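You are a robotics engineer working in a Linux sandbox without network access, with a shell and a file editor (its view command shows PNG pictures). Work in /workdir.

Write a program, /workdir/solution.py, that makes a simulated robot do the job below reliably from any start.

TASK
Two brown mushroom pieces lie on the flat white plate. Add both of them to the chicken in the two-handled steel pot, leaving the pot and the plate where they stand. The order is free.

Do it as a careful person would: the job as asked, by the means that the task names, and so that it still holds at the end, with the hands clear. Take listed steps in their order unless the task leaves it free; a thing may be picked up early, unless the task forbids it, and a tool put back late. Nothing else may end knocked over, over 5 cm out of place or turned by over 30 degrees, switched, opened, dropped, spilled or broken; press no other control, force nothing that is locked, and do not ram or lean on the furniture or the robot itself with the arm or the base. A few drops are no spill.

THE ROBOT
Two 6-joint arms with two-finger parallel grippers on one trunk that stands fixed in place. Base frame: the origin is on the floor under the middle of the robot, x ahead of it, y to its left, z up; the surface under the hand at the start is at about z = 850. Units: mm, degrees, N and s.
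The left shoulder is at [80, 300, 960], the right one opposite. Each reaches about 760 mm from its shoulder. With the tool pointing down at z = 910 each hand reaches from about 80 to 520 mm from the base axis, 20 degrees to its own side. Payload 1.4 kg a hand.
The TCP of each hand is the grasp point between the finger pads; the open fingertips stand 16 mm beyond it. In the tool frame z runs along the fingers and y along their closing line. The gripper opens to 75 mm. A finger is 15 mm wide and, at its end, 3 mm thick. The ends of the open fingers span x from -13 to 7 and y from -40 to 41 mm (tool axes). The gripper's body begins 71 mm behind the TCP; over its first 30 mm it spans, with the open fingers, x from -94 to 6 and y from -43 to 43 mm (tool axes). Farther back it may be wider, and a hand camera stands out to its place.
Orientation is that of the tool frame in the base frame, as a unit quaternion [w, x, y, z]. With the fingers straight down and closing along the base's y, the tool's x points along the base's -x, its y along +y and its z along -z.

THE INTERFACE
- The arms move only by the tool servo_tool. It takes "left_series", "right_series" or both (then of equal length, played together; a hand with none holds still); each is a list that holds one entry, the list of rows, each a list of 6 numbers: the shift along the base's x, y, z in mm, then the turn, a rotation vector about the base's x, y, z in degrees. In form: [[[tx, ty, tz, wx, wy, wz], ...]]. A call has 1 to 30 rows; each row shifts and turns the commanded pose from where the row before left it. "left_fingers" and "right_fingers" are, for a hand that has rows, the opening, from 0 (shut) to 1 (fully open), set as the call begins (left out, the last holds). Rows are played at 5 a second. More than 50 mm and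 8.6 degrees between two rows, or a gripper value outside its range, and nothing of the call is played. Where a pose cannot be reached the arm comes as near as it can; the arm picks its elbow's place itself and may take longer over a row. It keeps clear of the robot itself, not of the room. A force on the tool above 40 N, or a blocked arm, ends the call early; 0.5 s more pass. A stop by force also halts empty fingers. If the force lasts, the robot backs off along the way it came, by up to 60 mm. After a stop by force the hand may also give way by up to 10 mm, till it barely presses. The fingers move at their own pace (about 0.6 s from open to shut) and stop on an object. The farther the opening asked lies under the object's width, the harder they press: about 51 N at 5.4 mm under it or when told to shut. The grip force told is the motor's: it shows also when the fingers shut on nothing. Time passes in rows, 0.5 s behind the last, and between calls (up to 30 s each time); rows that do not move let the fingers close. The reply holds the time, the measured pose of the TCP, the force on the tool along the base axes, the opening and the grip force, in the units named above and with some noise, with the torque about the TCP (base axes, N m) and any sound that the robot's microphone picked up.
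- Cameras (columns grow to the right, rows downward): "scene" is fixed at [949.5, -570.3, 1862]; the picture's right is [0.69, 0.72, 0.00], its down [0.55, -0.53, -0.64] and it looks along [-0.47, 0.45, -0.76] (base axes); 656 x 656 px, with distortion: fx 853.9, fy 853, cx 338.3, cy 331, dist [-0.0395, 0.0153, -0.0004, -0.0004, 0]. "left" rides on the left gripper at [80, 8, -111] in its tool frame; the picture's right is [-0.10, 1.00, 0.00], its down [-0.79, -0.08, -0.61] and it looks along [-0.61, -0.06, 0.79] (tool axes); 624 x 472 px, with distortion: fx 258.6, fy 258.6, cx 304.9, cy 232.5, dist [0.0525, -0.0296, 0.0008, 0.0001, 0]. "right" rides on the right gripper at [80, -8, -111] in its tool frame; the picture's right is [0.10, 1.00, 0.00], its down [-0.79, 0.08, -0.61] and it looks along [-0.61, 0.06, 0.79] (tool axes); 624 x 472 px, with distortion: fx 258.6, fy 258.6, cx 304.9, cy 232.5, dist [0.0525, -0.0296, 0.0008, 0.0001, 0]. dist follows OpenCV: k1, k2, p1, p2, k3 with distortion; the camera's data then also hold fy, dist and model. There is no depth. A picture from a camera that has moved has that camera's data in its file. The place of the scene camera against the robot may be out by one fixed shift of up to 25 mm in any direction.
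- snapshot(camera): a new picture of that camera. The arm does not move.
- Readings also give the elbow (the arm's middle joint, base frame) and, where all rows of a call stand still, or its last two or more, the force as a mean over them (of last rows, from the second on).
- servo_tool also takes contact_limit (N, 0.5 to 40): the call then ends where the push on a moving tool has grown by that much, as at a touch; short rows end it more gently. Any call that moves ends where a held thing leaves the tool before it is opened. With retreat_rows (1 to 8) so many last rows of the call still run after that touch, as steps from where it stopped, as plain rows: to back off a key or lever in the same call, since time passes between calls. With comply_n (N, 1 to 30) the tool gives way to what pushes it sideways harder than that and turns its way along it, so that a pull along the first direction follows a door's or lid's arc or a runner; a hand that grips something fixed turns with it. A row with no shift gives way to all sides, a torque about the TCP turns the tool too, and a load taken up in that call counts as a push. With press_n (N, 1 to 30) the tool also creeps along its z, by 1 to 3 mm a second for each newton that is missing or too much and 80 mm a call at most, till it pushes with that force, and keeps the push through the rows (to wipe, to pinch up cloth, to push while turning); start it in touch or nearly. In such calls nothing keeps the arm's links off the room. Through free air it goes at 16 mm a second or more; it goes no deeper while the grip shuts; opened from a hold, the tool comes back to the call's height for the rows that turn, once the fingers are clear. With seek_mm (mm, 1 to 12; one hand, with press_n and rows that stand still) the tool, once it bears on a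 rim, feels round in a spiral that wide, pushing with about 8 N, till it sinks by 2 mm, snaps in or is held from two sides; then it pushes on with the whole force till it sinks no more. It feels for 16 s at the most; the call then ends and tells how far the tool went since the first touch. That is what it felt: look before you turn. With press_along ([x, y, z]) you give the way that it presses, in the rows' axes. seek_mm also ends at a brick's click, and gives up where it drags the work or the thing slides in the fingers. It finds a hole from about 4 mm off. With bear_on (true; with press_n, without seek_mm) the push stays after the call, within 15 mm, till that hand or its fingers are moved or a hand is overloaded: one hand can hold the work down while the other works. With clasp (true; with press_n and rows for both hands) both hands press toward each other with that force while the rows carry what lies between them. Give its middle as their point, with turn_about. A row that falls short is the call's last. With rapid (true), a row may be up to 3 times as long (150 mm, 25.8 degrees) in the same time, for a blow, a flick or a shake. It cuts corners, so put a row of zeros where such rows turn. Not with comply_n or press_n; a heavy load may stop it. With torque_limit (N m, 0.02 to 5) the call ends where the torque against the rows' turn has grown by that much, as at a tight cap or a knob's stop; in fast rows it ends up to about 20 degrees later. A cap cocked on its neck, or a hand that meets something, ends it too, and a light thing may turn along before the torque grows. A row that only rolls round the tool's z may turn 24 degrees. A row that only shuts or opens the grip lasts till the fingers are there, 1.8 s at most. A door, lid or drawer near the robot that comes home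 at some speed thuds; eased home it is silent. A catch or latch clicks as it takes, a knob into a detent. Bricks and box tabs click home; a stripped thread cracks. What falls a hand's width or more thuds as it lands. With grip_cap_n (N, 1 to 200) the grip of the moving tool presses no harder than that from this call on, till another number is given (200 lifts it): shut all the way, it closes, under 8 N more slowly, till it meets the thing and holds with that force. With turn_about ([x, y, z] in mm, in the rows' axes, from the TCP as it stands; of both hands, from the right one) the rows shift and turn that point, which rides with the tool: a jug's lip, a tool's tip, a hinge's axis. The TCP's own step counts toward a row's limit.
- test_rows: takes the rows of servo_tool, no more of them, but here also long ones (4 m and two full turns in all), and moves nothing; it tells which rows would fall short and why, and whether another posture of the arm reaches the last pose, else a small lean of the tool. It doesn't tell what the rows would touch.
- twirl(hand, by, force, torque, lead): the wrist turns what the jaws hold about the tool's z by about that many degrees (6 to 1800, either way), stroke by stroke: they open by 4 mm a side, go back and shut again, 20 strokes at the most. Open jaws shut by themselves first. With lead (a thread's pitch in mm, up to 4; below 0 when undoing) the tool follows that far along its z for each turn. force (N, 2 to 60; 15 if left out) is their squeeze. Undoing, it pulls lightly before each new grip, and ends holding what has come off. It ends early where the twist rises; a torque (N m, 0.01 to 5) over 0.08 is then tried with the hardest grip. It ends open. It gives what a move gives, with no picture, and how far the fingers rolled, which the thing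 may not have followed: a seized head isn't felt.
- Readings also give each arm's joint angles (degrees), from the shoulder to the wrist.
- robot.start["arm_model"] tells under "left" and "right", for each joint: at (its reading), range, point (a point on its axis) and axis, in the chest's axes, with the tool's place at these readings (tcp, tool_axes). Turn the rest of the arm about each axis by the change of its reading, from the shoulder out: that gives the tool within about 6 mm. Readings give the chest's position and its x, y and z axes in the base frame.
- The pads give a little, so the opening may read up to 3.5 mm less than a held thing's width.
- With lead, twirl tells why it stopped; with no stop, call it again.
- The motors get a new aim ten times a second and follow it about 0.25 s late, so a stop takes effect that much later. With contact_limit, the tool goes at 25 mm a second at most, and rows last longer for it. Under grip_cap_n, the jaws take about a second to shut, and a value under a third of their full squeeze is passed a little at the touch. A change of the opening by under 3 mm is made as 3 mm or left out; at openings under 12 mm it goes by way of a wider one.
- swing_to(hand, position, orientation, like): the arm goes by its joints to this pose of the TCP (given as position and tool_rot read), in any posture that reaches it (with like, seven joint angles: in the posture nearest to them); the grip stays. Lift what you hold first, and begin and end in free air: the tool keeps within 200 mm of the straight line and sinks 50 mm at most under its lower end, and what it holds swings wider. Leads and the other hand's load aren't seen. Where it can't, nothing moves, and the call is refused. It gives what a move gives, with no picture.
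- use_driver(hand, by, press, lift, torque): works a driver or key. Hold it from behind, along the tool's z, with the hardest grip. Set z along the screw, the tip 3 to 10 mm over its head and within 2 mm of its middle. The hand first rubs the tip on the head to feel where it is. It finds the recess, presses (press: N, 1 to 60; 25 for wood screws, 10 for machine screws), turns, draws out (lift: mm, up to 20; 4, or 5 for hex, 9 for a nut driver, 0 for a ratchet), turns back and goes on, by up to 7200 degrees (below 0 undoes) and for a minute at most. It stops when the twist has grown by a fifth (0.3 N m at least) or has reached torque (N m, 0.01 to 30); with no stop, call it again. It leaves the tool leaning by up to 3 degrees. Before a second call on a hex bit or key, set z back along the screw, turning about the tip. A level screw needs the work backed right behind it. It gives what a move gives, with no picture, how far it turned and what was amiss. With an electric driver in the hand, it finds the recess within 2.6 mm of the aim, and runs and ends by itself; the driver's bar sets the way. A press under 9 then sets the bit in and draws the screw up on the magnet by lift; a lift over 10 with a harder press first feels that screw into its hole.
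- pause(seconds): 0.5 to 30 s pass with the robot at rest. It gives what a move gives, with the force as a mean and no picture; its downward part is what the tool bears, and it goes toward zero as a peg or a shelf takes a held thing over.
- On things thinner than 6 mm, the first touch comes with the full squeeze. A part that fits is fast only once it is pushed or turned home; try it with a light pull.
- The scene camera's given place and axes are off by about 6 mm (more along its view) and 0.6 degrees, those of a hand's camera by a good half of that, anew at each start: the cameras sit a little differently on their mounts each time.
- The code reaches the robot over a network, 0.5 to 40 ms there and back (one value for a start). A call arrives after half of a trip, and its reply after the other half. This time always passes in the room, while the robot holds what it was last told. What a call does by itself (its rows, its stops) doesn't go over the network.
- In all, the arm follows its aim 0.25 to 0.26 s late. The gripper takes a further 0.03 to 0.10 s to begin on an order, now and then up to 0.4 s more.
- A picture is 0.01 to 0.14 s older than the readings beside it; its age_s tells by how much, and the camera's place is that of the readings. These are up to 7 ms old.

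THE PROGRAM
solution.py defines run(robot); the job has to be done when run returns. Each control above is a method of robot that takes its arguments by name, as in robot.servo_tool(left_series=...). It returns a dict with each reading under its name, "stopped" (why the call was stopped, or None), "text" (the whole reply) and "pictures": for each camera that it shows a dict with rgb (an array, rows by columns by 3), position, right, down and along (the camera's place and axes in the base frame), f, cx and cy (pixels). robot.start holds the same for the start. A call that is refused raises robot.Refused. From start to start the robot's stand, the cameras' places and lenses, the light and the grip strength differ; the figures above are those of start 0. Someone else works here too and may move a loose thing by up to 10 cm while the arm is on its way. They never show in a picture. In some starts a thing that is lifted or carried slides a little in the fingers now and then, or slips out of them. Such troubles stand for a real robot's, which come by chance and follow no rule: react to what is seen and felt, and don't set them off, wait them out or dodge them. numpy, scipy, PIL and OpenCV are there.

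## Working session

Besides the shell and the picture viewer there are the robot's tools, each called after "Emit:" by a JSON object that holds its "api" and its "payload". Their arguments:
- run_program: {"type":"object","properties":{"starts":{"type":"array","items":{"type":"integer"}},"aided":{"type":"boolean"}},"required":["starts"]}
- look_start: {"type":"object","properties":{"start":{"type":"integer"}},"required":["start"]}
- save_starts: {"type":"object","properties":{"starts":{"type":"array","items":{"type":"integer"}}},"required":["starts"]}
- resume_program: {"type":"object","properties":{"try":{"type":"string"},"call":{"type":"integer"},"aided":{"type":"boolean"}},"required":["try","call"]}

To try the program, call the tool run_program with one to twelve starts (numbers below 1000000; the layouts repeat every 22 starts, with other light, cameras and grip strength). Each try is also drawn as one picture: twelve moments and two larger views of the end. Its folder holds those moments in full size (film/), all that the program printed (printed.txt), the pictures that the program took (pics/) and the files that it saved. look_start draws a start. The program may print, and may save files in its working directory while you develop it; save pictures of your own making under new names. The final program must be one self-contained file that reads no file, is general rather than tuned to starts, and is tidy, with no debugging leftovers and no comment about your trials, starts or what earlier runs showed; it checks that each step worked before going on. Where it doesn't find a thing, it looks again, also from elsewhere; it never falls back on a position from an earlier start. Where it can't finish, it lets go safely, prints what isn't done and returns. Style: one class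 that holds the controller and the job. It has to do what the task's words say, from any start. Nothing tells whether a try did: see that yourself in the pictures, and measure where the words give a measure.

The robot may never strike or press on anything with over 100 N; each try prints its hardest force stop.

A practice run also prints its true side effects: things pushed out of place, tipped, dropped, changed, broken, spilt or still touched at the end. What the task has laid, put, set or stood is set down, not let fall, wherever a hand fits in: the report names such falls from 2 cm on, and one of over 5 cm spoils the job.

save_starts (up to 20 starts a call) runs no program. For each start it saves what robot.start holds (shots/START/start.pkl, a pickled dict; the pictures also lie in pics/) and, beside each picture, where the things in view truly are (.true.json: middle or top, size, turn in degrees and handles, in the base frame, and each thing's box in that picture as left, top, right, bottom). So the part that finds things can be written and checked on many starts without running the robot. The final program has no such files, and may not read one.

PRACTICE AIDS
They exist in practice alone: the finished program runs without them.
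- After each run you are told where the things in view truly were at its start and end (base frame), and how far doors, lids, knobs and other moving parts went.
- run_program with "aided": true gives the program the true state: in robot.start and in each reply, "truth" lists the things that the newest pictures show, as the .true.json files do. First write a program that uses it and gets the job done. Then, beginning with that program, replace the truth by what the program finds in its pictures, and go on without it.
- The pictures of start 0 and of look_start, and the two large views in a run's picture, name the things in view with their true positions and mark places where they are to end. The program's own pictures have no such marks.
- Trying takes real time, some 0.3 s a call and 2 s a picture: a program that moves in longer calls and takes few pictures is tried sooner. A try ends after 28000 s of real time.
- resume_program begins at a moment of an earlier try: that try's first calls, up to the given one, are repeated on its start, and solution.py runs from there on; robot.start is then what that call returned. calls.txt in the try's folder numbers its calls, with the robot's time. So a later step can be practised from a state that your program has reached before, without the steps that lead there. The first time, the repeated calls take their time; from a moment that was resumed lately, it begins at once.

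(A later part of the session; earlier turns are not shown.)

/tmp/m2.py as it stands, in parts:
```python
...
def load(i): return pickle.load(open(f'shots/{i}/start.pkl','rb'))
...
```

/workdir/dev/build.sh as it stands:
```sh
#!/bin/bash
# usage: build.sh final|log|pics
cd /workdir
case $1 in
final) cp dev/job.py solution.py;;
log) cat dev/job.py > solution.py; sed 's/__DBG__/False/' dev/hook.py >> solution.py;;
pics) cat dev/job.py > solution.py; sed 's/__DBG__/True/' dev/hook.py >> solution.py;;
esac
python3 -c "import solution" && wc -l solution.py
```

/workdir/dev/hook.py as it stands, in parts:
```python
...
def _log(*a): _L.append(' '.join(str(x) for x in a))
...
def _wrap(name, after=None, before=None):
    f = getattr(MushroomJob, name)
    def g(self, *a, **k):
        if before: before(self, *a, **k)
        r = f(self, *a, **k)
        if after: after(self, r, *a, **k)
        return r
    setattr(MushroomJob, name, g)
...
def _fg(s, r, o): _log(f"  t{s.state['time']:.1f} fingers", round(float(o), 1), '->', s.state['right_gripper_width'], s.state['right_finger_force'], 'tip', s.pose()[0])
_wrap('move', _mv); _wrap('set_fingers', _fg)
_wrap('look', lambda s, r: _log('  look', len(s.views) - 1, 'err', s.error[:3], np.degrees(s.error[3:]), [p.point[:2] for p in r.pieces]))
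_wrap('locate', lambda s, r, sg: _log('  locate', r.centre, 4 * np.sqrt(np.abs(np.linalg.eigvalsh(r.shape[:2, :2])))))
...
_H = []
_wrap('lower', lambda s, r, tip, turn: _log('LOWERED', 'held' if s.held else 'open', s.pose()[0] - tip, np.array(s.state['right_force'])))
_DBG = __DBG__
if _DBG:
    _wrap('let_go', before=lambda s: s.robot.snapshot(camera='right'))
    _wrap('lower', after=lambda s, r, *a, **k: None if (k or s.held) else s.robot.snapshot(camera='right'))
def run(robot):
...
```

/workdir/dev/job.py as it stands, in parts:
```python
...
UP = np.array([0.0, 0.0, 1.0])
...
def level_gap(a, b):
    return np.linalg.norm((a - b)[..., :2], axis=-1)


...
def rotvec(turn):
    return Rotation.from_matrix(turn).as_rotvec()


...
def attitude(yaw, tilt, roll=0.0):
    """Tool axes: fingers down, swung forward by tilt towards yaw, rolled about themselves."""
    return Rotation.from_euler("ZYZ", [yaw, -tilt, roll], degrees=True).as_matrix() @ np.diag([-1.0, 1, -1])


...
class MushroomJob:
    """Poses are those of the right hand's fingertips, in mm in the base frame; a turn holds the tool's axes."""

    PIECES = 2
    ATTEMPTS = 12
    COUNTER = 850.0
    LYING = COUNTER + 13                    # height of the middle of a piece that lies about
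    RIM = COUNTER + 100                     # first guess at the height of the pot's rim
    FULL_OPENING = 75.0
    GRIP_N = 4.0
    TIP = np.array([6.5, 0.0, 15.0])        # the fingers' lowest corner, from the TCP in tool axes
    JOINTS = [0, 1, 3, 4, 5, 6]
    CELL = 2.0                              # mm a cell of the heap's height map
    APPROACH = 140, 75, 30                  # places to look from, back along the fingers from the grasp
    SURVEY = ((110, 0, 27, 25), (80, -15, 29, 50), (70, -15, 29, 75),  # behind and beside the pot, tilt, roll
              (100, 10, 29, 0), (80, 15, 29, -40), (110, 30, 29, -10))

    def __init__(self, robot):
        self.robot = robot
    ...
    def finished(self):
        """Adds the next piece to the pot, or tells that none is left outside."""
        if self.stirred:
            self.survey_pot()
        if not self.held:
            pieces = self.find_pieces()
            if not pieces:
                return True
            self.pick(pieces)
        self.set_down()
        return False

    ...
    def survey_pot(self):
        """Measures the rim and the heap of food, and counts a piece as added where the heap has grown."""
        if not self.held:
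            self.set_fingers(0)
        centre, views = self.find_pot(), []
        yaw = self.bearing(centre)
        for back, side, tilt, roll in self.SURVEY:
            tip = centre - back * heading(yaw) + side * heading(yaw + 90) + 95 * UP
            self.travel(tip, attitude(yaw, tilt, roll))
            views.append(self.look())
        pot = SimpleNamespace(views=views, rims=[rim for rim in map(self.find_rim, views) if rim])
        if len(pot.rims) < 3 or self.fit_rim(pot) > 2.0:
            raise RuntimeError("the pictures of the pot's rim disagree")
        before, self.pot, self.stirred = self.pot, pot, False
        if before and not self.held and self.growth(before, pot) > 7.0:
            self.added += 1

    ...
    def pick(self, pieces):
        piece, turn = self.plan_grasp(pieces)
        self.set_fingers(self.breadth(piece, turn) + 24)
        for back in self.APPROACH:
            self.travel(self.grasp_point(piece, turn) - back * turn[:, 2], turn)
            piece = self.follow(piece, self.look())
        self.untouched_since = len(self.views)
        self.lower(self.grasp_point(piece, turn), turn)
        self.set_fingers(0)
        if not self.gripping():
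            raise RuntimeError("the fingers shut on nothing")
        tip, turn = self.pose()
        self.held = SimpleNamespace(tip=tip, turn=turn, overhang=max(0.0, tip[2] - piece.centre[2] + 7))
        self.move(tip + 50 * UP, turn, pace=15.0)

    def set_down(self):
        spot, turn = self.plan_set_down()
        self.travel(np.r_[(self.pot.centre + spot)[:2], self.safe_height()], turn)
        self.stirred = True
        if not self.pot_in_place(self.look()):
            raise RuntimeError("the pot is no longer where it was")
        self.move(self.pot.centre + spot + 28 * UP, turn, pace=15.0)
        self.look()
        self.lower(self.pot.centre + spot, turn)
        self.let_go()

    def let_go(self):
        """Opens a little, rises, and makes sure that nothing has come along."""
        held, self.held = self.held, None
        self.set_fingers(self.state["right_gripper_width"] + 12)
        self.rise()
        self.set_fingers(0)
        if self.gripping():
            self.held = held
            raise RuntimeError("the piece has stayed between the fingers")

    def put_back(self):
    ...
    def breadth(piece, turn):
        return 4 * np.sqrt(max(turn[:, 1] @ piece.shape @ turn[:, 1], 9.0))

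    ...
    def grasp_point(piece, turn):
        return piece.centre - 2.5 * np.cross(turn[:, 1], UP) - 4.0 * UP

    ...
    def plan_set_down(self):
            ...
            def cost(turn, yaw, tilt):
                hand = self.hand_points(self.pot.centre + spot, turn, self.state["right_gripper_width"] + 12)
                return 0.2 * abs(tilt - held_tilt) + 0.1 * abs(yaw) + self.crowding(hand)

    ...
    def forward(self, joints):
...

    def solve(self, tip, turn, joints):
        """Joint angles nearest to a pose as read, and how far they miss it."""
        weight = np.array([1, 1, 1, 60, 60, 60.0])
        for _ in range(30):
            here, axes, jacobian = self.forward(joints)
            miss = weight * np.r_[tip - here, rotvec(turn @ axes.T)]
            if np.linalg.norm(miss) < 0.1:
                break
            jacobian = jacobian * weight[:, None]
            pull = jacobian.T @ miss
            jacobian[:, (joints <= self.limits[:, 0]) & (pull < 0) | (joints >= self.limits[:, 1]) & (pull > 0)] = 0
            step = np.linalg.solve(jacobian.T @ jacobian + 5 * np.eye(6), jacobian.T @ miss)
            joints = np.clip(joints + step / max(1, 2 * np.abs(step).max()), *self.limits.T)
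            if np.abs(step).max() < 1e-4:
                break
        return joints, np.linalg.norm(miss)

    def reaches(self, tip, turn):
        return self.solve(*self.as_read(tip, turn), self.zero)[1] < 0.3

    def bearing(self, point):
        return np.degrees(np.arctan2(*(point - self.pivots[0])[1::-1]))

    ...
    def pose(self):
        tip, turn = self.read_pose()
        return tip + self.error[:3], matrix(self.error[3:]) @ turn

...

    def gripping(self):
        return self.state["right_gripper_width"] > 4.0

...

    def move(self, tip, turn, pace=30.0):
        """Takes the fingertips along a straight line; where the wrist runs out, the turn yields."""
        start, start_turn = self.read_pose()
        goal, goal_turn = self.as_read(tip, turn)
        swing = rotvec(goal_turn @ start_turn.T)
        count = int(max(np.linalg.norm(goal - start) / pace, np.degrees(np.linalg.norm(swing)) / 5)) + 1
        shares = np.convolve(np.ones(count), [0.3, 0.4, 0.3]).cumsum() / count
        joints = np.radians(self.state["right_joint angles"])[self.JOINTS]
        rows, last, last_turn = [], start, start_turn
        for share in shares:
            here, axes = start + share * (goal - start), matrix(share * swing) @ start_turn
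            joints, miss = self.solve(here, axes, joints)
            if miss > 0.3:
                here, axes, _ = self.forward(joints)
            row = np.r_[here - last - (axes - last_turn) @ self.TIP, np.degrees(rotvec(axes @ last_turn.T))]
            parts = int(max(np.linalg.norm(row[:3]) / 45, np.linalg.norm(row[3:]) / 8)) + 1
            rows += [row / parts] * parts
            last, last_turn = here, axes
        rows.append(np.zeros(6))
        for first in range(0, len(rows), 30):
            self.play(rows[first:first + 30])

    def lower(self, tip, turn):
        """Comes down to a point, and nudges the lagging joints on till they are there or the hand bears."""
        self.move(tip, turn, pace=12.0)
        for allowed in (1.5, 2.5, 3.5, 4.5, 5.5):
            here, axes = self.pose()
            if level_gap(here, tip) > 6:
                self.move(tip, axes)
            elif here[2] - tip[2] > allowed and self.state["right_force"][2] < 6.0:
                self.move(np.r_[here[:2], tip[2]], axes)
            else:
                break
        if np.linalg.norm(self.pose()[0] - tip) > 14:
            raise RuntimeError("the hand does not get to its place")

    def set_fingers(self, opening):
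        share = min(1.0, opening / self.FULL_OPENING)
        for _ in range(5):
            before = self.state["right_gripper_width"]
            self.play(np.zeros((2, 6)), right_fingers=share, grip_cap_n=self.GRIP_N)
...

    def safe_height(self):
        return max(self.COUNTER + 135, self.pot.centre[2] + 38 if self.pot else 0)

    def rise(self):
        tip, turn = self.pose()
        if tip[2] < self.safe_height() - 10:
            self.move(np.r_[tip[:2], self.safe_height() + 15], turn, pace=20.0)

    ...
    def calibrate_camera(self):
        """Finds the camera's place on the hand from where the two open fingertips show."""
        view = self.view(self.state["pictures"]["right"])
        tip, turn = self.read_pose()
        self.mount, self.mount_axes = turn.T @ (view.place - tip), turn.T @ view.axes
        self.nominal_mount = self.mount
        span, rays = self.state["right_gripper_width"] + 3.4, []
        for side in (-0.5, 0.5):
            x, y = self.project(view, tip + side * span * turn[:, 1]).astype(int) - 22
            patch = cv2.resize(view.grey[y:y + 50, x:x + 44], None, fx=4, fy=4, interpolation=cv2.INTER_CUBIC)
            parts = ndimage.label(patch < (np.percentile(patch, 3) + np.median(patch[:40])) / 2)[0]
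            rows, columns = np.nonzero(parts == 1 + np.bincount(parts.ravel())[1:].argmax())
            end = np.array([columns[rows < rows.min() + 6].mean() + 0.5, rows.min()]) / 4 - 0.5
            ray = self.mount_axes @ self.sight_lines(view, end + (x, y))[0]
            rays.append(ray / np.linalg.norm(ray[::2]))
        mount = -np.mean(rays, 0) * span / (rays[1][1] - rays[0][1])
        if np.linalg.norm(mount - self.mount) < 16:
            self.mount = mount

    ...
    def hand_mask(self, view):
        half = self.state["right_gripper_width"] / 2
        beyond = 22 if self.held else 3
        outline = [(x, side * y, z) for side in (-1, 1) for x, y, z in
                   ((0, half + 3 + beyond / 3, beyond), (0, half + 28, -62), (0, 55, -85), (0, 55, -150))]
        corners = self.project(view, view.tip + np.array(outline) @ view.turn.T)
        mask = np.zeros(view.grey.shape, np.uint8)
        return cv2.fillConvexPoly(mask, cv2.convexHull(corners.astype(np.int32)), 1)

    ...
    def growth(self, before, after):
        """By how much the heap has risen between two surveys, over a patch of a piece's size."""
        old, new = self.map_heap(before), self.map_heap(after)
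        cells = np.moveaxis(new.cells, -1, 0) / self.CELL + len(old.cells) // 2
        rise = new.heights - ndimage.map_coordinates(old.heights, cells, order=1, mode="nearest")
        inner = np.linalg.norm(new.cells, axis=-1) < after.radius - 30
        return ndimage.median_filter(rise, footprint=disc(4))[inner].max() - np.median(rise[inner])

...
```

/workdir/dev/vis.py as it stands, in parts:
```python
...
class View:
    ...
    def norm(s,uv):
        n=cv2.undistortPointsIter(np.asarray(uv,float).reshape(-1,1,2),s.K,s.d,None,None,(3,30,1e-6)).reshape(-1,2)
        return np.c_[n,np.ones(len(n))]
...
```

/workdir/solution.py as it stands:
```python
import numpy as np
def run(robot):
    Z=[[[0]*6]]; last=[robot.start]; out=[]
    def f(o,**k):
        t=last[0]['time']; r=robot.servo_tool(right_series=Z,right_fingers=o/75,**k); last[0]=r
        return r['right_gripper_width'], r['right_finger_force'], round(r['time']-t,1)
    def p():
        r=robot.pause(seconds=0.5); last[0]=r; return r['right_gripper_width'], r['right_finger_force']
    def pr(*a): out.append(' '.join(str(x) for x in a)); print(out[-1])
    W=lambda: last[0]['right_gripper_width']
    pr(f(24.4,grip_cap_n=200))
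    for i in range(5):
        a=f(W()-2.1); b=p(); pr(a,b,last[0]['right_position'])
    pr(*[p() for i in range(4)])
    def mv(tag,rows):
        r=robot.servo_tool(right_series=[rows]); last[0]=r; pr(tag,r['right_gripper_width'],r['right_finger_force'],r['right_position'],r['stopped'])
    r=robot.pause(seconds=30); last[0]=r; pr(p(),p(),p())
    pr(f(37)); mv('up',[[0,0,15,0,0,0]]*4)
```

```bash
cd /workdir && cp dev/job.py dev/job_v1.py && python3 - <<'EOF'
import re
p='dev/job.py'; s=open(p).read()
def rep(a,b,n=1):
    global s
    assert s.count(a)==n,(a,s.count(a))
    s=s.replace(a,b)
rep("""    GRIP_N = 4.0
""","""    TOUCH_N, HOLD_N = 0.5, 1.6              # grip forces: a piece is felt, a piece is held; it dents at 7 N
    NOTCH = 2.1                             # asking for this change of the opening gives the smallest step, 3 mm
""")
rep("""        if not self.held:
            self.set_fingers(0)
        centre, views""","""        if not self.held:
            self.set_fingers(4)
        centre, views""")
rep("""        self.lower(self.grasp_point(piece, turn), turn)
        self.set_fingers(0)
        if not self.gripping():
            raise RuntimeError("the fingers shut on nothing")
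        tip, turn = self.pose()
        self.held = SimpleNamespace(tip=tip, turn=turn, overhang=max(0.0, tip[2] - piece.centre[2] + 7))
        self.move(tip + 50 * UP, turn, pace=15.0)
""","""        self.lower(self.grasp_point(piece, turn), turn)
        self.pinch(self.grasp_point(piece, turn), self.breadth(piece, turn))
        tip, turn = self.pose()
        self.held = SimpleNamespace(tip=tip, turn=turn, overhang=max(0.0, tip[2] - piece.centre[2] + 7))
        self.move(tip + 50 * UP, turn, pace=12.0)

    def pinch(self, tip, breadth):
        \"\"\"Closes by the smallest steps; near the piece, 4 mm back before two steps make a gain of only 2 mm.\"\"\"
        force = 0.0
        while force < self.HOLD_N:
            if self.opening() < 10:
                raise RuntimeError("the fingers close on nothing")
            if force > self.TOUCH_N or self.opening() < breadth + 6:
                self.set_fingers(self.opening() + 4)
                self.settle(tip)
                self.set_fingers(self.opening() - self.NOTCH)
            self.set_fingers(self.opening() - self.NOTCH)
            force = self.grip_force()
""")
rep("""        \"\"\"Opens a little, rises, and makes sure that nothing has come along.\"\"\"
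        held, self.held = self.held, None
        self.set_fingers(self.state["right_gripper_width"] + 12)
        self.rise()
        self.set_fingers(0)
        if self.gripping():
            self.held = held
            raise RuntimeError("the piece has stayed between the fingers")
""","""        for _ in range(3):
            self.set_fingers(self.opening() + 4)
        if self.grip_force() > self.TOUCH_N:
            raise RuntimeError("the piece has stayed between the fingers")
        self.held = None
        self.rise()
""")
rep("""turn, self.state["right_gripper_width"] + 12)""","""turn, self.opening() + 12)""")
i=s.index("    def solve(self"); j=s.index("    def reaches(self")
s=s[:i]+'''    def solve(self, tip, turn, joints):
        """Joint angles nearest to a pose as read, and how far they miss it."""
        weight = np.array([1, 1, 1, 60, 60, 60.0])

        def miss(joints):
            here, axes, _ = self.forward(joints)
            return weight * np.r_[here - tip, rotvec(axes @ turn.T)]

        fit = least_squares(miss, np.clip(joints, *(self.limits + [1e-3, -1e-3]).T),
                            lambda joints: weight[:, None] * self.forward(joints)[2],
                            self.limits.T, ftol=1e-4, xtol=1e-5, max_nfev=40)
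        return fit.x, np.linalg.norm(fit.fun)

'''+s[j:]
i=s.index("    def gripping(self"); j=s.index("    def move(self")
s=s[:i]+'''    def opening(self):
        return self.state["right_gripper_width"]

    def set_fingers(self, opening):
        self.state = self.robot.servo_tool(right_series=[[[0] * 6]], right_fingers=min(1.0, opening / self.FULL_OPENING))

    def grip_force(self):
        """The squeeze; a mean of three readings where one leaves doubt."""
        readings = [self.state["right_finger_force"]]
        while len(readings) < 3 and 0.2 < readings[0] < 2.5:
            self.state = self.robot.pause(seconds=0.5)
            readings.append(self.state["right_finger_force"])
        return np.mean(readings)

    def still_held(self):
        """Feels for the piece, and follows it up by one step where the grip has gone slack."""
        if self.grip_force() > self.TOUCH_N:
            return True
        self.set_fingers(self.opening() - self.NOTCH)
        return self.grip_force() > self.TOUCH_N

    def play(self, rows):
        self.state = self.robot.servo_tool(right_series=[np.asarray(rows, float).tolist()])
        stopped = self.state["stopped"]
        if self.held and not self.still_held():
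            self.held = None
            self.stirred |= level_gap(self.pose()[0], self.pot.centre) < self.pot.radius + 40
            raise RuntimeError("the piece has slipped out of the fingers")
        if stopped:
            raise RuntimeError(f"the arm was stopped: {stopped}")

'''+s[j:]
rep("""            if miss > 0.3:
                here, axes, _ = self.forward(joints)
""","""            if miss > 15:
                raise RuntimeError("the arm does not reach that far")
            if miss > 0.3:
                here, axes, _ = self.forward(joints)
""") if False else None
rep("""            if miss > 0.3:
                here, axes, _ = self.forward(joints)
""","""            if miss > 0.3:
                wanted, (here, axes, _) = here, self.forward(joints)
                if np.linalg.norm(here - wanted) > 20:
                    raise RuntimeError("the arm does not reach that far")
""")
i=s.index("    def lower(self"); j=s.index("    def safe_height(self")
s=s[:i]+'''    def lower(self, tip, turn):
        self.move(tip, turn, pace=6.0)
        self.settle(tip)

    def settle(self, tip):
        """Nudges the lagging joints on till the fingertips are at a point or the hand bears."""
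        for allowed in (2.0, 2.5, 3.5, 4.5, 5.5):
            here, axes = self.pose()
            if level_gap(here, tip) > 6:
                self.move(tip, axes, pace=6.0)
            elif here[2] - tip[2] > allowed and self.state["right_force"][2] < 6.0:
                self.move(np.r_[here[:2], tip[2]], axes, pace=6.0)
            else:
                break
        if np.linalg.norm(self.pose()[0] - tip) > 14:
            raise RuntimeError("the hand does not get to its place")

'''+s[j:]
rep("""        half = self.state["right_gripper_width"] / 2
""","""        half = self.opening() / 2
""")
rep("""self.state["right_gripper_width"] + 3.4""","""self.opening() + 3.4""")
rep("self.growth(before, pot) > 7.0","self.growth(before, pot) > 5.0")
open(p,'w').write(s)

p='dev/hook.py'; s=open(p).read()
rep("""_wrap('move', _mv); _wrap('set_fingers', _fg)""","""_wrap('move', _mv); _wrap('set_fingers', _fg)
_wrap('pinch', lambda s, r, tip, b: _log('PINCH', 'breadth', round(b, 1), 'w', s.opening(), 'f', s.state['right_finger_force'], 'off', s.pose()[0] - tip))""")
rep("""    _wrap('let_go', before=lambda s: s.robot.snapshot(camera='right'))
    _wrap('lower', after=lambda s, r, *a, **k: None if (k or s.held) else s.robot.snapshot(camera='right'))""","""    _wrap('let_go', before=lambda s: s.robot.snapshot(camera='right'))
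    _wrap('pinch', after=lambda s, r, *a, **k: s.robot.snapshot(camera='right'))""")
rep("np.array(s.state['right_force'])))\n_DBG","np.array(s.state['right_force']), s.opening(), s.state['right_finger_force']))\n_DBG")
open(p,'w').write(s)
EOF
dev/build.sh pics; cat > /tmp/ik.py <<'EOF'
import sys,pickle,time,numpy as np
sys.path.insert(0,'/workdir/dev'); import job as J
class R: pass
r=R(); r.start=pickle.load(open('/workdir/shots/1/start.pkl','rb'))
j=J.MushroomJob(r)
print(np.degrees(j.limits))
rng=np.random.default_rng(0); t=time.time(); worst=0; n=0; ok=0
for i in range(300):
    tip=np.array([rng.uniform(350,680),rng.uniform(-350,150),rng.uniform(860,1050)])
    turn=J.attitude(j.bearing(tip)+rng.uniform(-60,60),rng.uniform(14,46))
    q,m=j.solve(tip,turn,j.zero); d=np.linalg.norm(j.forward(q)[0]-tip)
    ok+=m<0.3
    if d>8: print(tip.round(),round(m,1),round(d,1),round(J.level_gap(tip,j.pivots[0])),np.degrees(q).round())
print(ok,(time.time()-t)/300)
EOF
python3 /tmp/ik.py
```

```text
824 solution.py
[[-144.  169.]
 [ -84.  114.]
 [  20.  171.]
 [ -84.   84.]
 [   6.  174.]
 [-114.  114.]]
[674.  72. 941.] 31.6 8.1 718 [ 25.  72.  20.  28.  54. -38.]
[ 680.   38. 1018.] 48.8 12.3 706 [29. 63. 20. 35. 99. 25.]
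[ 668. -121. 1041.] 40.3 9.1 633 [ 17.  55.  20.  58. 104.  53.]
[ 586.  106. 1039.] 43.6 10.1 665 [ 37.  57.  20.  47.  79. -32.]
[676.  59. 884.] 37.9 9.8 712 [ 29.  75.  20.  33.  76. -36.]
[621.  98. 903.] 36.5 8.7 687 [ 36.  71.  20.  43. 106.  51.]
[ 651.   64. 1022.] 44.7 10.8 693 [ 34.  61.  20.  40. 107.  39.]
[ 625.   81. 1040.] 38.7 9.3 682 [ 33.  59.  20.  40.  82. -14.]
163 0.004320842425028483
```

```bash
cd /workdir && grep -n "def pinch" -A 16 dev/job.py && grep -n "gripping\|GRIP_N" dev/job.py; wc -l solution.py; ls runs | tail -3
```

```text
186:    def pinch(self, tip, breadth):
187-        """Closes by the smallest steps; near the piece, 4 mm back before two steps make a gain of only 2 mm."""
188-        force = 0.0
189-        while force < self.HOLD_N:
190-            if self.opening() < 10:
191-                raise RuntimeError("the fingers close on nothing")
192-            if force > self.TOUCH_N or self.opening() < breadth + 6:
193-                self.set_fingers(self.opening() + 4)
194-                self.settle(tip)
195-                self.set_fingers(self.opening() - self.NOTCH)
196-            self.set_fingers(self.opening() - self.NOTCH)
197-            force = self.grip_force()
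198-
199-    def set_down(self):
200-        spot, turn = self.plan_set_down()
201-        self.travel(np.r_[(self.pot.centre + spot)[:2], self.safe_height()], turn)
202-        self.stirred = True
824 solution.py
015_start1
016_start1
017_start1
```

Emit:
{"api": "run_program", "payload": {"starts": [1,2,3,5,6]}}

```text
start 1: the program ran to its end; ended at 219 s after 169 calls; force stops 0; side effects: none; picture: runs/018_start1/film.png
truly, at the start (base frame, mm): mushroom piece middle [471.0, 99.0, 863.0], turned -90.0 degrees; mushroom piece middle [468.0, 40.0, 862.0], turned -90.0 degrees; chicken piece middle [538.0, -217.0, 908.0], turned -98.0 degrees; chicken piece middle [573.0, -243.0, 904.0], turned -151.0 degrees; chicken piece middle [561.0, -191.0, 897.0], turned -84.0 degrees; chicken piece middle [597.0, -211.0, 890.0], turned -140.0 degrees; chicken piece middle [575.0, -154.0, 896.0], turned -60.0 degrees; ginger slice middle [611.0, -188.0, 903.0], turned -1.0 degrees; steel pot middle [610.0, -180.0, 901.0], turned -90.0 degrees; chicken piece middle [634.0, -241.0, 866.0], turned 20.0 degrees; chicken piece middle [639.0, -250.0, 892.0], turned -156.0 degrees; side plate middle [470.0, 70.0, 860.0], turned -90.0 degrees; chicken piece middle [640.0, -205.0, 880.0], turned -133.0 degrees; chicken piece middle [625.0, -170.0, 897.0], turned -18.0 degrees; chicken piece middle [615.0, -133.0, 910.0], turned -97.0 degrees; chicken piece middle [669.0, -227.0, 879.0], turned -75.0 degrees
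truly, at the end (base frame, mm): mushroom piece middle [600.0, -213.0, 913.0], turned -175.0 degrees; mushroom piece middle [579.0, -143.0, 911.0], turned -135.0 degrees; chicken piece middle [538.0, -217.0, 906.0], turned -95.0 degrees; chicken piece middle [561.0, -191.0, 897.0], turned -84.0 degrees; chicken piece middle [575.0, -152.0, 895.0], turned -61.0 degrees; chicken piece middle [573.0, -243.0, 904.0], turned -151.0 degrees; chicken piece middle [597.0, -212.0, 890.0], turned -140.0 degrees; ginger slice middle [611.0, -188.0, 903.0], turned 0.0 degrees; chicken piece middle [615.0, -133.0, 909.0], turned -97.0 degrees; steel pot middle [610.0, -180.0, 901.0], turned -90.0 degrees; chicken piece middle [584.0, -241.0, 865.0], turned -24.0 degrees; side plate middle [470.0, 70.0, 860.0], turned -90.0 degrees; chicken piece middle [624.0, -170.0, 897.0], turned -16.0 degrees; chicken piece middle [650.0, -132.0, 910.0], turned -113.0 degrees; chicken piece middle [640.0, -205.0, 880.0], turned -132.0 degrees; chicken piece middle [639.0, -250.0, 892.0], turned -157.0 degrees
truly, parts that move: right ring key slides from 0 (shut) to 2 (open) mm: -0 at the start, -0 to -0 on the way, -0 at the end
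Both mushroom pieces are in the pot.

start 2: the program ran to its end; ended at 745 s after 636 calls; force stops 0; side effects: none; picture: runs/018_start2/film.png
truly, at the start (base frame, mm): mushroom piece middle [471.0, 149.0, 863.0], turned -90.0 degrees; mushroom piece middle [468.0, 90.0, 862.0], turned -90.0 degrees; side plate middle [470.0, 120.0, 860.0], turned -90.0 degrees; chicken piece middle [538.0, -167.0, 908.0], turned -98.0 degrees; chicken piece middle [573.0, -193.0, 904.0], turned -151.0 degrees; chicken piece middle [561.0, -141.0, 897.0], turned -84.0 degrees; chicken piece middle [597.0, -161.0, 890.0], turned -140.0 degrees; chicken piece middle [535.0, -94.0, 892.0], turned -123.0 degrees; chicken piece middle [549.0, -104.0, 869.0], turned -114.0 degrees; ginger slice middle [588.0, -128.0, 889.0], turned -93.0 degrees; chicken piece middle [575.0, -104.0, 896.0], turned -60.0 degrees; chicken piece middle [592.0, -114.0, 869.0], turned -128.0 degrees; ginger slice middle [611.0, -138.0, 903.0], turned -1.0 degrees; steel pot middle [610.0, -130.0, 901.0], turned -90.0 degrees; chicken piece middle [624.0, -140.0, 869.0], turned 51.0 degrees; chicken piece middle [566.0, -76.0, 892.0], turned -133.0 degrees
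truly, at the end (base frame, mm): mushroom piece middle [600.0, -162.0, 913.0], turned -164.0 degrees; mushroom piece middle [578.0, -97.0, 912.0], turned -107.0 degrees; chicken piece middle [534.0, -94.0, 892.0], turned -126.0 degrees; chicken piece middle [538.0, -167.0, 905.0], turned -95.0 degrees; chicken piece middle [561.0, -141.0, 897.0], turned -83.0 degrees; chicken piece middle [549.0, -103.0, 869.0], turned -114.0 degrees; chicken piece middle [564.0, -75.0, 892.0], turned -132.0 degrees; chicken piece middle [575.0, -103.0, 895.0], turned -61.0 degrees; chicken piece middle [572.0, -193.0, 903.0], turned -151.0 degrees; ginger slice middle [590.0, -135.0, 879.0], turned -94.0 degrees; chicken piece middle [593.0, -70.0, 896.0], turned -67.0 degrees; chicken piece middle [597.0, -161.0, 890.0], turned -142.0 degrees; chicken piece middle [592.0, -113.0, 869.0], turned -129.0 degrees; ginger slice middle [610.0, -138.0, 902.0], turned -2.0 degrees; steel pot middle [610.0, -130.0, 901.0], turned -90.0 degrees; chicken piece middle [615.0, -83.0, 908.0], turned -97.0 degrees
Setback: the fingers close on nothing
Setback: the piece has slipped out of the fingers
Setback: the fingers close on nothing
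Setback: the fingers close on nothing
Setback: the fingers close on nothing
Setback: the fingers close on nothing
Setback: the fingers close on nothing
Setback: the piece is no longer where it was
Setback: the pot is no longer where it was
Both mushroom pieces are in the pot.

start 3: the program ran to its end; ended at 200 s after 150 calls; force stops 0; side effects: none; picture: runs/018_start3/film.png
truly, at the start (base frame, mm): mushroom piece middle [421.0, 149.0, 863.0], turned -90.0 degrees; pot top [560.0, -130.0, 854.0], turned -90.0 degrees; mushroom piece middle [418.0, 90.0, 862.0], turned -90.0 degrees; chicken piece middle [488.0, -167.0, 908.0], turned -98.0 degrees; chicken piece middle [523.0, -193.0, 904.0], turned -151.0 degrees; chicken piece middle [534.0, -191.0, 865.0], turned -24.0 degrees; side plate middle [420.0, 120.0, 860.0], turned -90.0 degrees; chicken piece middle [511.0, -141.0, 897.0], turned -84.0 degrees; chicken piece middle [547.0, -161.0, 890.0], turned -140.0 degrees; chicken piece middle [589.0, -200.0, 892.0], turned -156.0 degrees; chicken piece middle [499.0, -104.0, 869.0], turned -114.0 degrees; ginger slice middle [538.0, -128.0, 889.0], turned -93.0 degrees; chicken piece middle [485.0, -94.0, 892.0], turned -123.0 degrees; ginger slice middle [561.0, -138.0, 903.0], turned -1.0 degrees; steel pot middle [560.0, -130.0, 901.0], turned -90.0 degrees; chicken piece middle [574.0, -140.0, 869.0], turned 51.0 degrees
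truly, at the end (base frame, mm): mushroom piece middle [540.0, -143.0, 912.0], turned -157.0 degrees; pot top [560.0, -130.0, 854.0], turned -90.0 degrees; mushroom piece middle [534.0, -89.0, 913.0], turned -126.0 degrees; chicken piece middle [485.0, -94.0, 892.0], turned -123.0 degrees; chicken piece middle [488.0, -167.0, 907.0], turned -95.0 degrees; chicken piece middle [511.0, -141.0, 897.0], turned -84.0 degrees; chicken piece middle [499.0, -104.0, 869.0], turned -114.0 degrees; chicken piece middle [516.0, -76.0, 892.0], turned -133.0 degrees; chicken piece middle [525.0, -104.0, 896.0], turned -60.0 degrees; chicken piece middle [523.0, -193.0, 904.0], turned -151.0 degrees; ginger slice middle [538.0, -128.0, 888.0], turned -94.0 degrees; chicken piece middle [545.0, -68.0, 896.0], turned -69.0 degrees; chicken piece middle [536.0, -70.0, 869.0], turned -162.0 degrees; chicken piece middle [547.0, -161.0, 890.0], turned -140.0 degrees; ginger slice middle [561.0, -138.0, 903.0], turned -1.0 degrees; chicken piece middle [565.0, -83.0, 910.0], turned -97.0 degrees
Both mushroom pieces are in the pot.

start 5: the program ran to its end; ended at 203 s after 154 calls; force stops 0; side effects: none; picture: runs/018_start5/film.png
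truly, at the start (base frame, mm): mushroom piece middle [471.0, 149.0, 863.0], turned -90.0 degrees; mushroom piece middle [468.0, 90.0, 862.0], turned -90.0 degrees; side plate middle [470.0, 120.0, 860.0], turned -90.0 degrees; chicken piece middle [538.0, -167.0, 908.0], turned -98.0 degrees; chicken piece middle [573.0, -193.0, 904.0], turned -151.0 degrees; chicken piece middle [561.0, -141.0, 897.0], turned -84.0 degrees; chicken piece middle [597.0, -161.0, 890.0], turned -140.0 degrees; chicken piece middle [535.0, -94.0, 892.0], turned -123.0 degrees; chicken piece middle [549.0, -104.0, 869.0], turned -114.0 degrees; ginger slice middle [588.0, -128.0, 889.0], turned -93.0 degrees; chicken piece middle [639.0, -200.0, 892.0], turned -156.0 degrees; chicken piece middle [575.0, -104.0, 896.0], turned -60.0 degrees; chicken piece middle [592.0, -114.0, 869.0], turned -128.0 degrees; ginger slice middle [611.0, -138.0, 903.0], turned -1.0 degrees; steel pot middle [610.0, -130.0, 901.0], turned -90.0 degrees; chicken piece middle [624.0, -140.0, 869.0], turned 51.0 degrees
truly, at the end (base frame, mm): mushroom piece middle [599.0, -159.0, 913.0], turned -159.0 degrees; mushroom piece middle [582.0, -85.0, 912.0], turned -134.0 degrees; chicken piece middle [534.0, -95.0, 892.0], turned -127.0 degrees; chicken piece middle [538.0, -167.0, 906.0], turned -95.0 degrees; chicken piece middle [561.0, -141.0, 897.0], turned -84.0 degrees; chicken piece middle [549.0, -104.0, 869.0], turned -114.0 degrees; chicken piece middle [559.0, -71.0, 890.0], turned -129.0 degrees; chicken piece middle [575.0, -103.0, 895.0], turned -61.0 degrees; chicken piece middle [573.0, -193.0, 904.0], turned -151.0 degrees; ginger slice middle [588.0, -129.0, 886.0], turned -95.0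 degrees; chicken piece middle [594.0, -68.0, 896.0], turned -67.0 degrees; chicken piece middle [597.0, -162.0, 890.0], turned -142.0 degrees; chicken piece middle [592.0, -114.0, 869.0], turned -128.0 degrees; ginger slice middle [611.0, -138.0, 902.0], turned -2.0 degrees; steel pot middle [610.0, -130.0, 901.0], turned -90.0 degrees; chicken piece middle [615.0, -83.0, 909.0], turned -96.0 degrees
Both mushroom pieces are in the pot.

start 6: the program ran to its end; ended at 301 s after 249 calls; force stops 0; side effects: none; picture: runs/018_start6/film.png
truly, at the start (base frame, mm): mushroom piece middle [421.0, 149.0, 863.0], turned -90.0 degrees; mushroom piece middle [418.0, 90.0, 862.0], turned -90.0 degrees; chicken piece middle [488.0, -167.0, 908.0], turned -98.0 degrees; side plate middle [420.0, 120.0, 860.0], turned -90.0 degrees; chicken piece middle [511.0, -141.0, 897.0], turned -84.0 degrees; chicken piece middle [547.0, -161.0, 890.0], turned -140.0 degrees; chicken piece middle [499.0, -104.0, 869.0], turned -114.0 degrees; chicken piece middle [485.0, -94.0, 892.0], turned -123.0 degrees; ginger slice middle [538.0, -128.0, 889.0], turned -93.0 degrees; ginger slice middle [561.0, -138.0, 903.0], turned -1.0 degrees; chicken piece middle [542.0, -114.0, 869.0], turned -128.0 degrees; steel pot middle [560.0, -130.0, 901.0], turned -90.0 degrees; chicken piece middle [525.0, -104.0, 896.0], turned -60.0 degrees; chicken piece middle [590.0, -155.0, 880.0], turned -133.0 degrees; chicken piece middle [575.0, -120.0, 897.0], turned -18.0 degrees; chicken piece middle [516.0, -76.0, 892.0], turned -133.0 degrees
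truly, at the end (base frame, mm): mushroom piece middle [556.0, -157.0, 915.0], turned -162.0 degrees; mushroom piece middle [531.0, -91.0, 912.0], turned -131.0 degrees; chicken piece middle [484.0, -94.0, 892.0], turned -125.0 degrees; chicken piece middle [488.0, -167.0, 906.0], turned -95.0 degrees; chicken piece middle [511.0, -141.0, 897.0], turned -84.0 degrees; chicken piece middle [499.0, -104.0, 869.0], turned -114.0 degrees; chicken piece middle [515.0, -76.0, 892.0], turned -133.0 degrees; chicken piece middle [525.0, -103.0, 895.0], turned -61.0 degrees; chicken piece middle [523.0, -193.0, 903.0], turned -151.0 degrees; chicken piece middle [545.0, -68.0, 896.0], turned -68.0 degrees; ginger slice middle [540.0, -135.0, 879.0], turned -93.0 degrees; chicken piece middle [547.0, -162.0, 890.0], turned -141.0 degrees; ginger slice middle [560.0, -138.0, 902.0], turned -1.0 degrees; chicken piece middle [542.0, -114.0, 869.0], turned -128.0 degrees; chicken piece middle [565.0, -83.0, 909.0], turned -97.0 degrees; steel pot middle [560.0, -130.0, 901.0], turned -90.0 degrees
truly, parts that move: right ring key slides from 0 (shut) to 2 (open) mm: -0 at the start, -0 to -0 on the way, -0 at the end; hob plus key slides from 0 (shut) to 2 (open) mm: -0 at the start, -0 to -0 on the way, -0 at the end; hob power key slides from 0 (shut) to 2 (open) mm: -0 at the start, -0 to -0 on the way, -0 at the end; left food cupboard door turns from 0 (shut) to 108 (open) degrees: 0 at the start, 0 to 0 on the way, 0 at the end
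Setback: the piece has slipped out of the fingers
Setback: the piece has slipped out of the fingers
Both mushroom pieces are in the pot.
```

```bash
cd /workdir && for s in 1 2 3 5 6; do echo == $s; awk '/^(GRASP|SPOT|LOWERED|STOP|GROWTH|PINCH)/' runs/018_start$s/log.txt | cut -c1-170; done
```

```text
== 1
GRASP [464.2  38.9 867.4] [68. 30.  0.] breadth 27.2
LOWERED open [-2.1 -1.4 -0.7] [-3.3 -3.3  0.7] 50.9 0.0
PINCH breadth 27.8 w 25.0 f 1.9 off [ 0.   1.4 -0.8]
SPOT [ 580.5 -140.6  905.1] [-31.8  38.2 -39.9] [45.1 30.   0. ] overhang 2.2 w 25.0
LOWERED held [ 0.9 -0.9 -1.5] [0.7 0.5 2. ] 25.0 1.3
GROWTH 12.8
GRASP [471.1  96.5 865.6] [79. 30. -0.] breadth 14.3
LOWERED open [ 0.6 -0.2 -3.4] [-4.6 -5.8 -0.1] 37.8 0.1
PINCH breadth 14.4 w 14.1 f 2.0 off [ 0.8  2.  -3.3]
SPOT [ 599.2 -211.9  910. ] [-10.5 -30.4 -39.5] [ 9.3 30.   0. ] overhang 0.0 w 14.1
LOWERED held [ 0.6 -1.3  0.1] [ 0.1 -0.8  1.2] 14.1 2.4
GROWTH 12.8
== 2
GRASP [459.3  77.3 865.2] [71.4 30.   0. ] breadth 27.3
LOWERED open [-0.2  0.4  2. ] [-5.3 -4.7 -0.5] 51.0 0.0
GRASP [469.3 115.8 863. ] [80.4 38.  -0. ] breadth 33.2
LOWERED open [3.7 1.7 3. ] [7.6 4.2 5.7] 56.7 0.0
PINCH breadth 32.9 w 25.7 f 1.9 off [0.1 1.1 0.6]
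STOP RuntimeError('the piece has slipped out of the fingers') | time: 151.8
GRASP [455.2  90.3 863. ] [65.6 30.   0. ] breadth 32.2
LOWERED open [2.1 3.6 0.3] [ 0.1 -0.2  1.8] 55.9 0.0
GRASP [449.1  97.9 863. ] [52.6 30.   0. ] breadth 32.7
LOWERED open [ 2.2  0.1 -0.3] [-2.7 -3.4  0.4] 56.4 0.0
GRASP [448.1  98.9 863. ] [73.8 30.   0. ] breadth 32.0
LOWERED open [ 1.1  3.1 -0.4] [3.1 0.8 1.7] 55.9 0.1
GRASP [454.3 124.7 863. ] [61.1 30.  -0. ] breadth 32.0
LOWERED open [2.6 2.7 3.3] [1.8 1.7 4.5] 55.9 0.1
GRASP [441.3 111.2 863. ] [68.2 30.   0. ] breadth 32.9
LOWERED open [-1.  -0.2 -0.6] [-2.9 -3.7 -0.6] 56.9 0.1
GRASP [439.3 124.7 863. ] [69.2 30.   0. ] breadth 31.9
GRASP [439.1 122.  863.1] [76.1 30.  -0. ] breadth 31.5
LOWERED open [ 1.2  1.1 -4.8] [-0.9 -2.6 -0.8] 55.9 0.1
PINCH breadth 36.2 w 31.7 f 3.1 off [ 0.2  4.  -3.1]
SPOT [580.1 -93.6 901.7] [-31.8  36.3 -43. ] [42.7 30.   0. ] overhang 0.0 w 31.7
SPOT [ 575.  -101.2  911.5] [-30.3  33.1 -40.6] [21.1 30.   0. ] overhang 0.0 w 31.7
LOWERED held [ 0.4  2.3 -4.7] [7.1 3.5 4.3] 31.7 3.2
GROWTH 13.5
GRASP [470.7 149.6 868.1] [61.6 42.   0. ] breadth 14.9
LOWERED open [-0.3 -1.1 -0.4] [-8.9 -8.9 -1.5] 38.5 0.1
PINCH breadth 13.9 w 12.0 f 2.5 off [ 0.4  1.  -2.3]
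SPOT [ 597.2 -160.4  913.7] [ -8.4 -26.6 -39.3] [14.6 30.  -0. ] overhang 0.7 w 12.0
LOWERED held [ 0.2 -0.6 -2. ] [2.2 0.4 0.1] 12.0 2.4
GROWTH 12.0
== 3
GRASP [415.4  86.5 860.6] [68.4 30.   0. ] breadth 27.8
LOWERED open [ 0.1 -0.7  1.7] [-6.9 -6.9 -1.2] 52.0 0.0
PINCH breadth 28.1 w 23.2 f 4.6 off [2.  1.7 2.4]
SPOT [528.3 -92.4 909.4] [-31.8  38.2 -38. ] [45. 30.  0.] overhang 5.4 w 23.0
LOWERED held [ 1.7 -0.1  1.4] [9.1 3.2 2.3] 23.0 2.6
GROWTH 18.8
GRASP [421.  147.  860.6] [86.1 30.   0. ] breadth 15.0
LOWERED open [-0.3 -0.8  0.3] [-5.1 -6.5  0.4] 39.1 0.0
PINCH breadth 14.8 w 14.6 f 2.5 off [0.7 1.8 0.5]
SPOT [ 538.7 -144.1  908.2] [-20.4 -12.8 -40.4] [18. 30.  0.] overhang 3.5 w 14.6
LOWERED held [ 0.1  0.2 -1.1] [6.4 2.5 1.8] 14.6 2.5
GROWTH 18.0
== 5
GRASP [468.9  87.3 860. ] [64.4 30.   0. ] breadth 28.2
LOWERED open [-2.  -2.3  0.9] [-5.4 -5.2  0.5] 52.0 0.0
PINCH breadth 28.6 w 24.5 f 2.1 off [0.8 3.5 1. ]
SPOT [575.2 -93.2 904. ] [-29.8  40.3 -39.8] [43. 30.  0.] overhang 4.0 w 24.5
LOWERED held [ 0.  1. -0.] [5.4 1.6 2.5] 24.5 2.3
GROWTH 17.2
GRASP [464.2 144.8 864.1] [82.7 38.   0. ] breadth 15.0
LOWERED open [1.2 1.3 0.9] [-5.8 -6.1 -0.2] 38.8 0.0
PINCH breadth 14.3 w 13.5 f 6.3 off [ 1.8  3.4 -1.1]
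SPOT [ 596.1 -160.1  906.4] [ -8.4 -26.6 -40.7] [14.6 30.  -0. ] overhang 1.9 w 13.5
LOWERED held [ 0.9 -0.2  1.4] [0.4 0.  0.9] 13.5 6.1
GROWTH 15.0
== 6
GRASP [411.8  86.8 870.7] [68.7 30.   0. ] breadth 27.5
LOWERED open [-0.1  1.6  0.9] [-4.2 -4.6 -0.3] 51.7 0.1
PINCH breadth 28.2 w 22.4 f 3.0 off [2.3 5.2 1.4]
STOP RuntimeError('the piece has slipped out of the fingers') | time: 71.0
GRASP [415.8  95.9 863. ] [55.1 30.   0. ] breadth 28.4
LOWERED open [1.4 1.  0.6] [-1.8 -2.1  0.5] 51.9 0.1
PINCH breadth 28.8 w 24.4 f 1.7 off [2.3 3.6 0.8]
STOP RuntimeError('the piece has slipped out of the fingers') | time: 110.3
GRASP [415.7  97.3 863. ] [48.2 30.   0. ] breadth 27.2
LOWERED open [ 0.5 -0.6 -1.2] [-4.3 -4.3 -0.1] 51.0 0.1
PINCH breadth 27.9 w 23.8 f 2.5 off [3.9 3.2 0.5]
SPOT [528.9 -91.8 906. ] [-31.8  38.2 -39.5] [45. 30.  0.] overhang 3.5 w 23.5
LOWERED held [ 1.4 -0.   1.1] [6.6 3.2 1.8] 23.5 1.3
GROWTH 15.8
GRASP [419.  144.9 867.9] [86.1 34.   0. ] breadth 15.2
LOWERED open [2.  1.3 1. ] [-7.6 -9.1 -1.9] 38.9 0.1
PINCH breadth 14.4 w 12.3 f 2.0 off [2.  1.9 0.9]
SPOT [ 550.4 -161.7  912.5] [ -8.4 -30.7 -37.1] [15.7 30.   0. ] overhang 3.9 w 12.3
LOWERED held [1.6 1.4 0.5] [1.9 0.4 1.5] 12.3 2.2
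GROWTH 19.5
```

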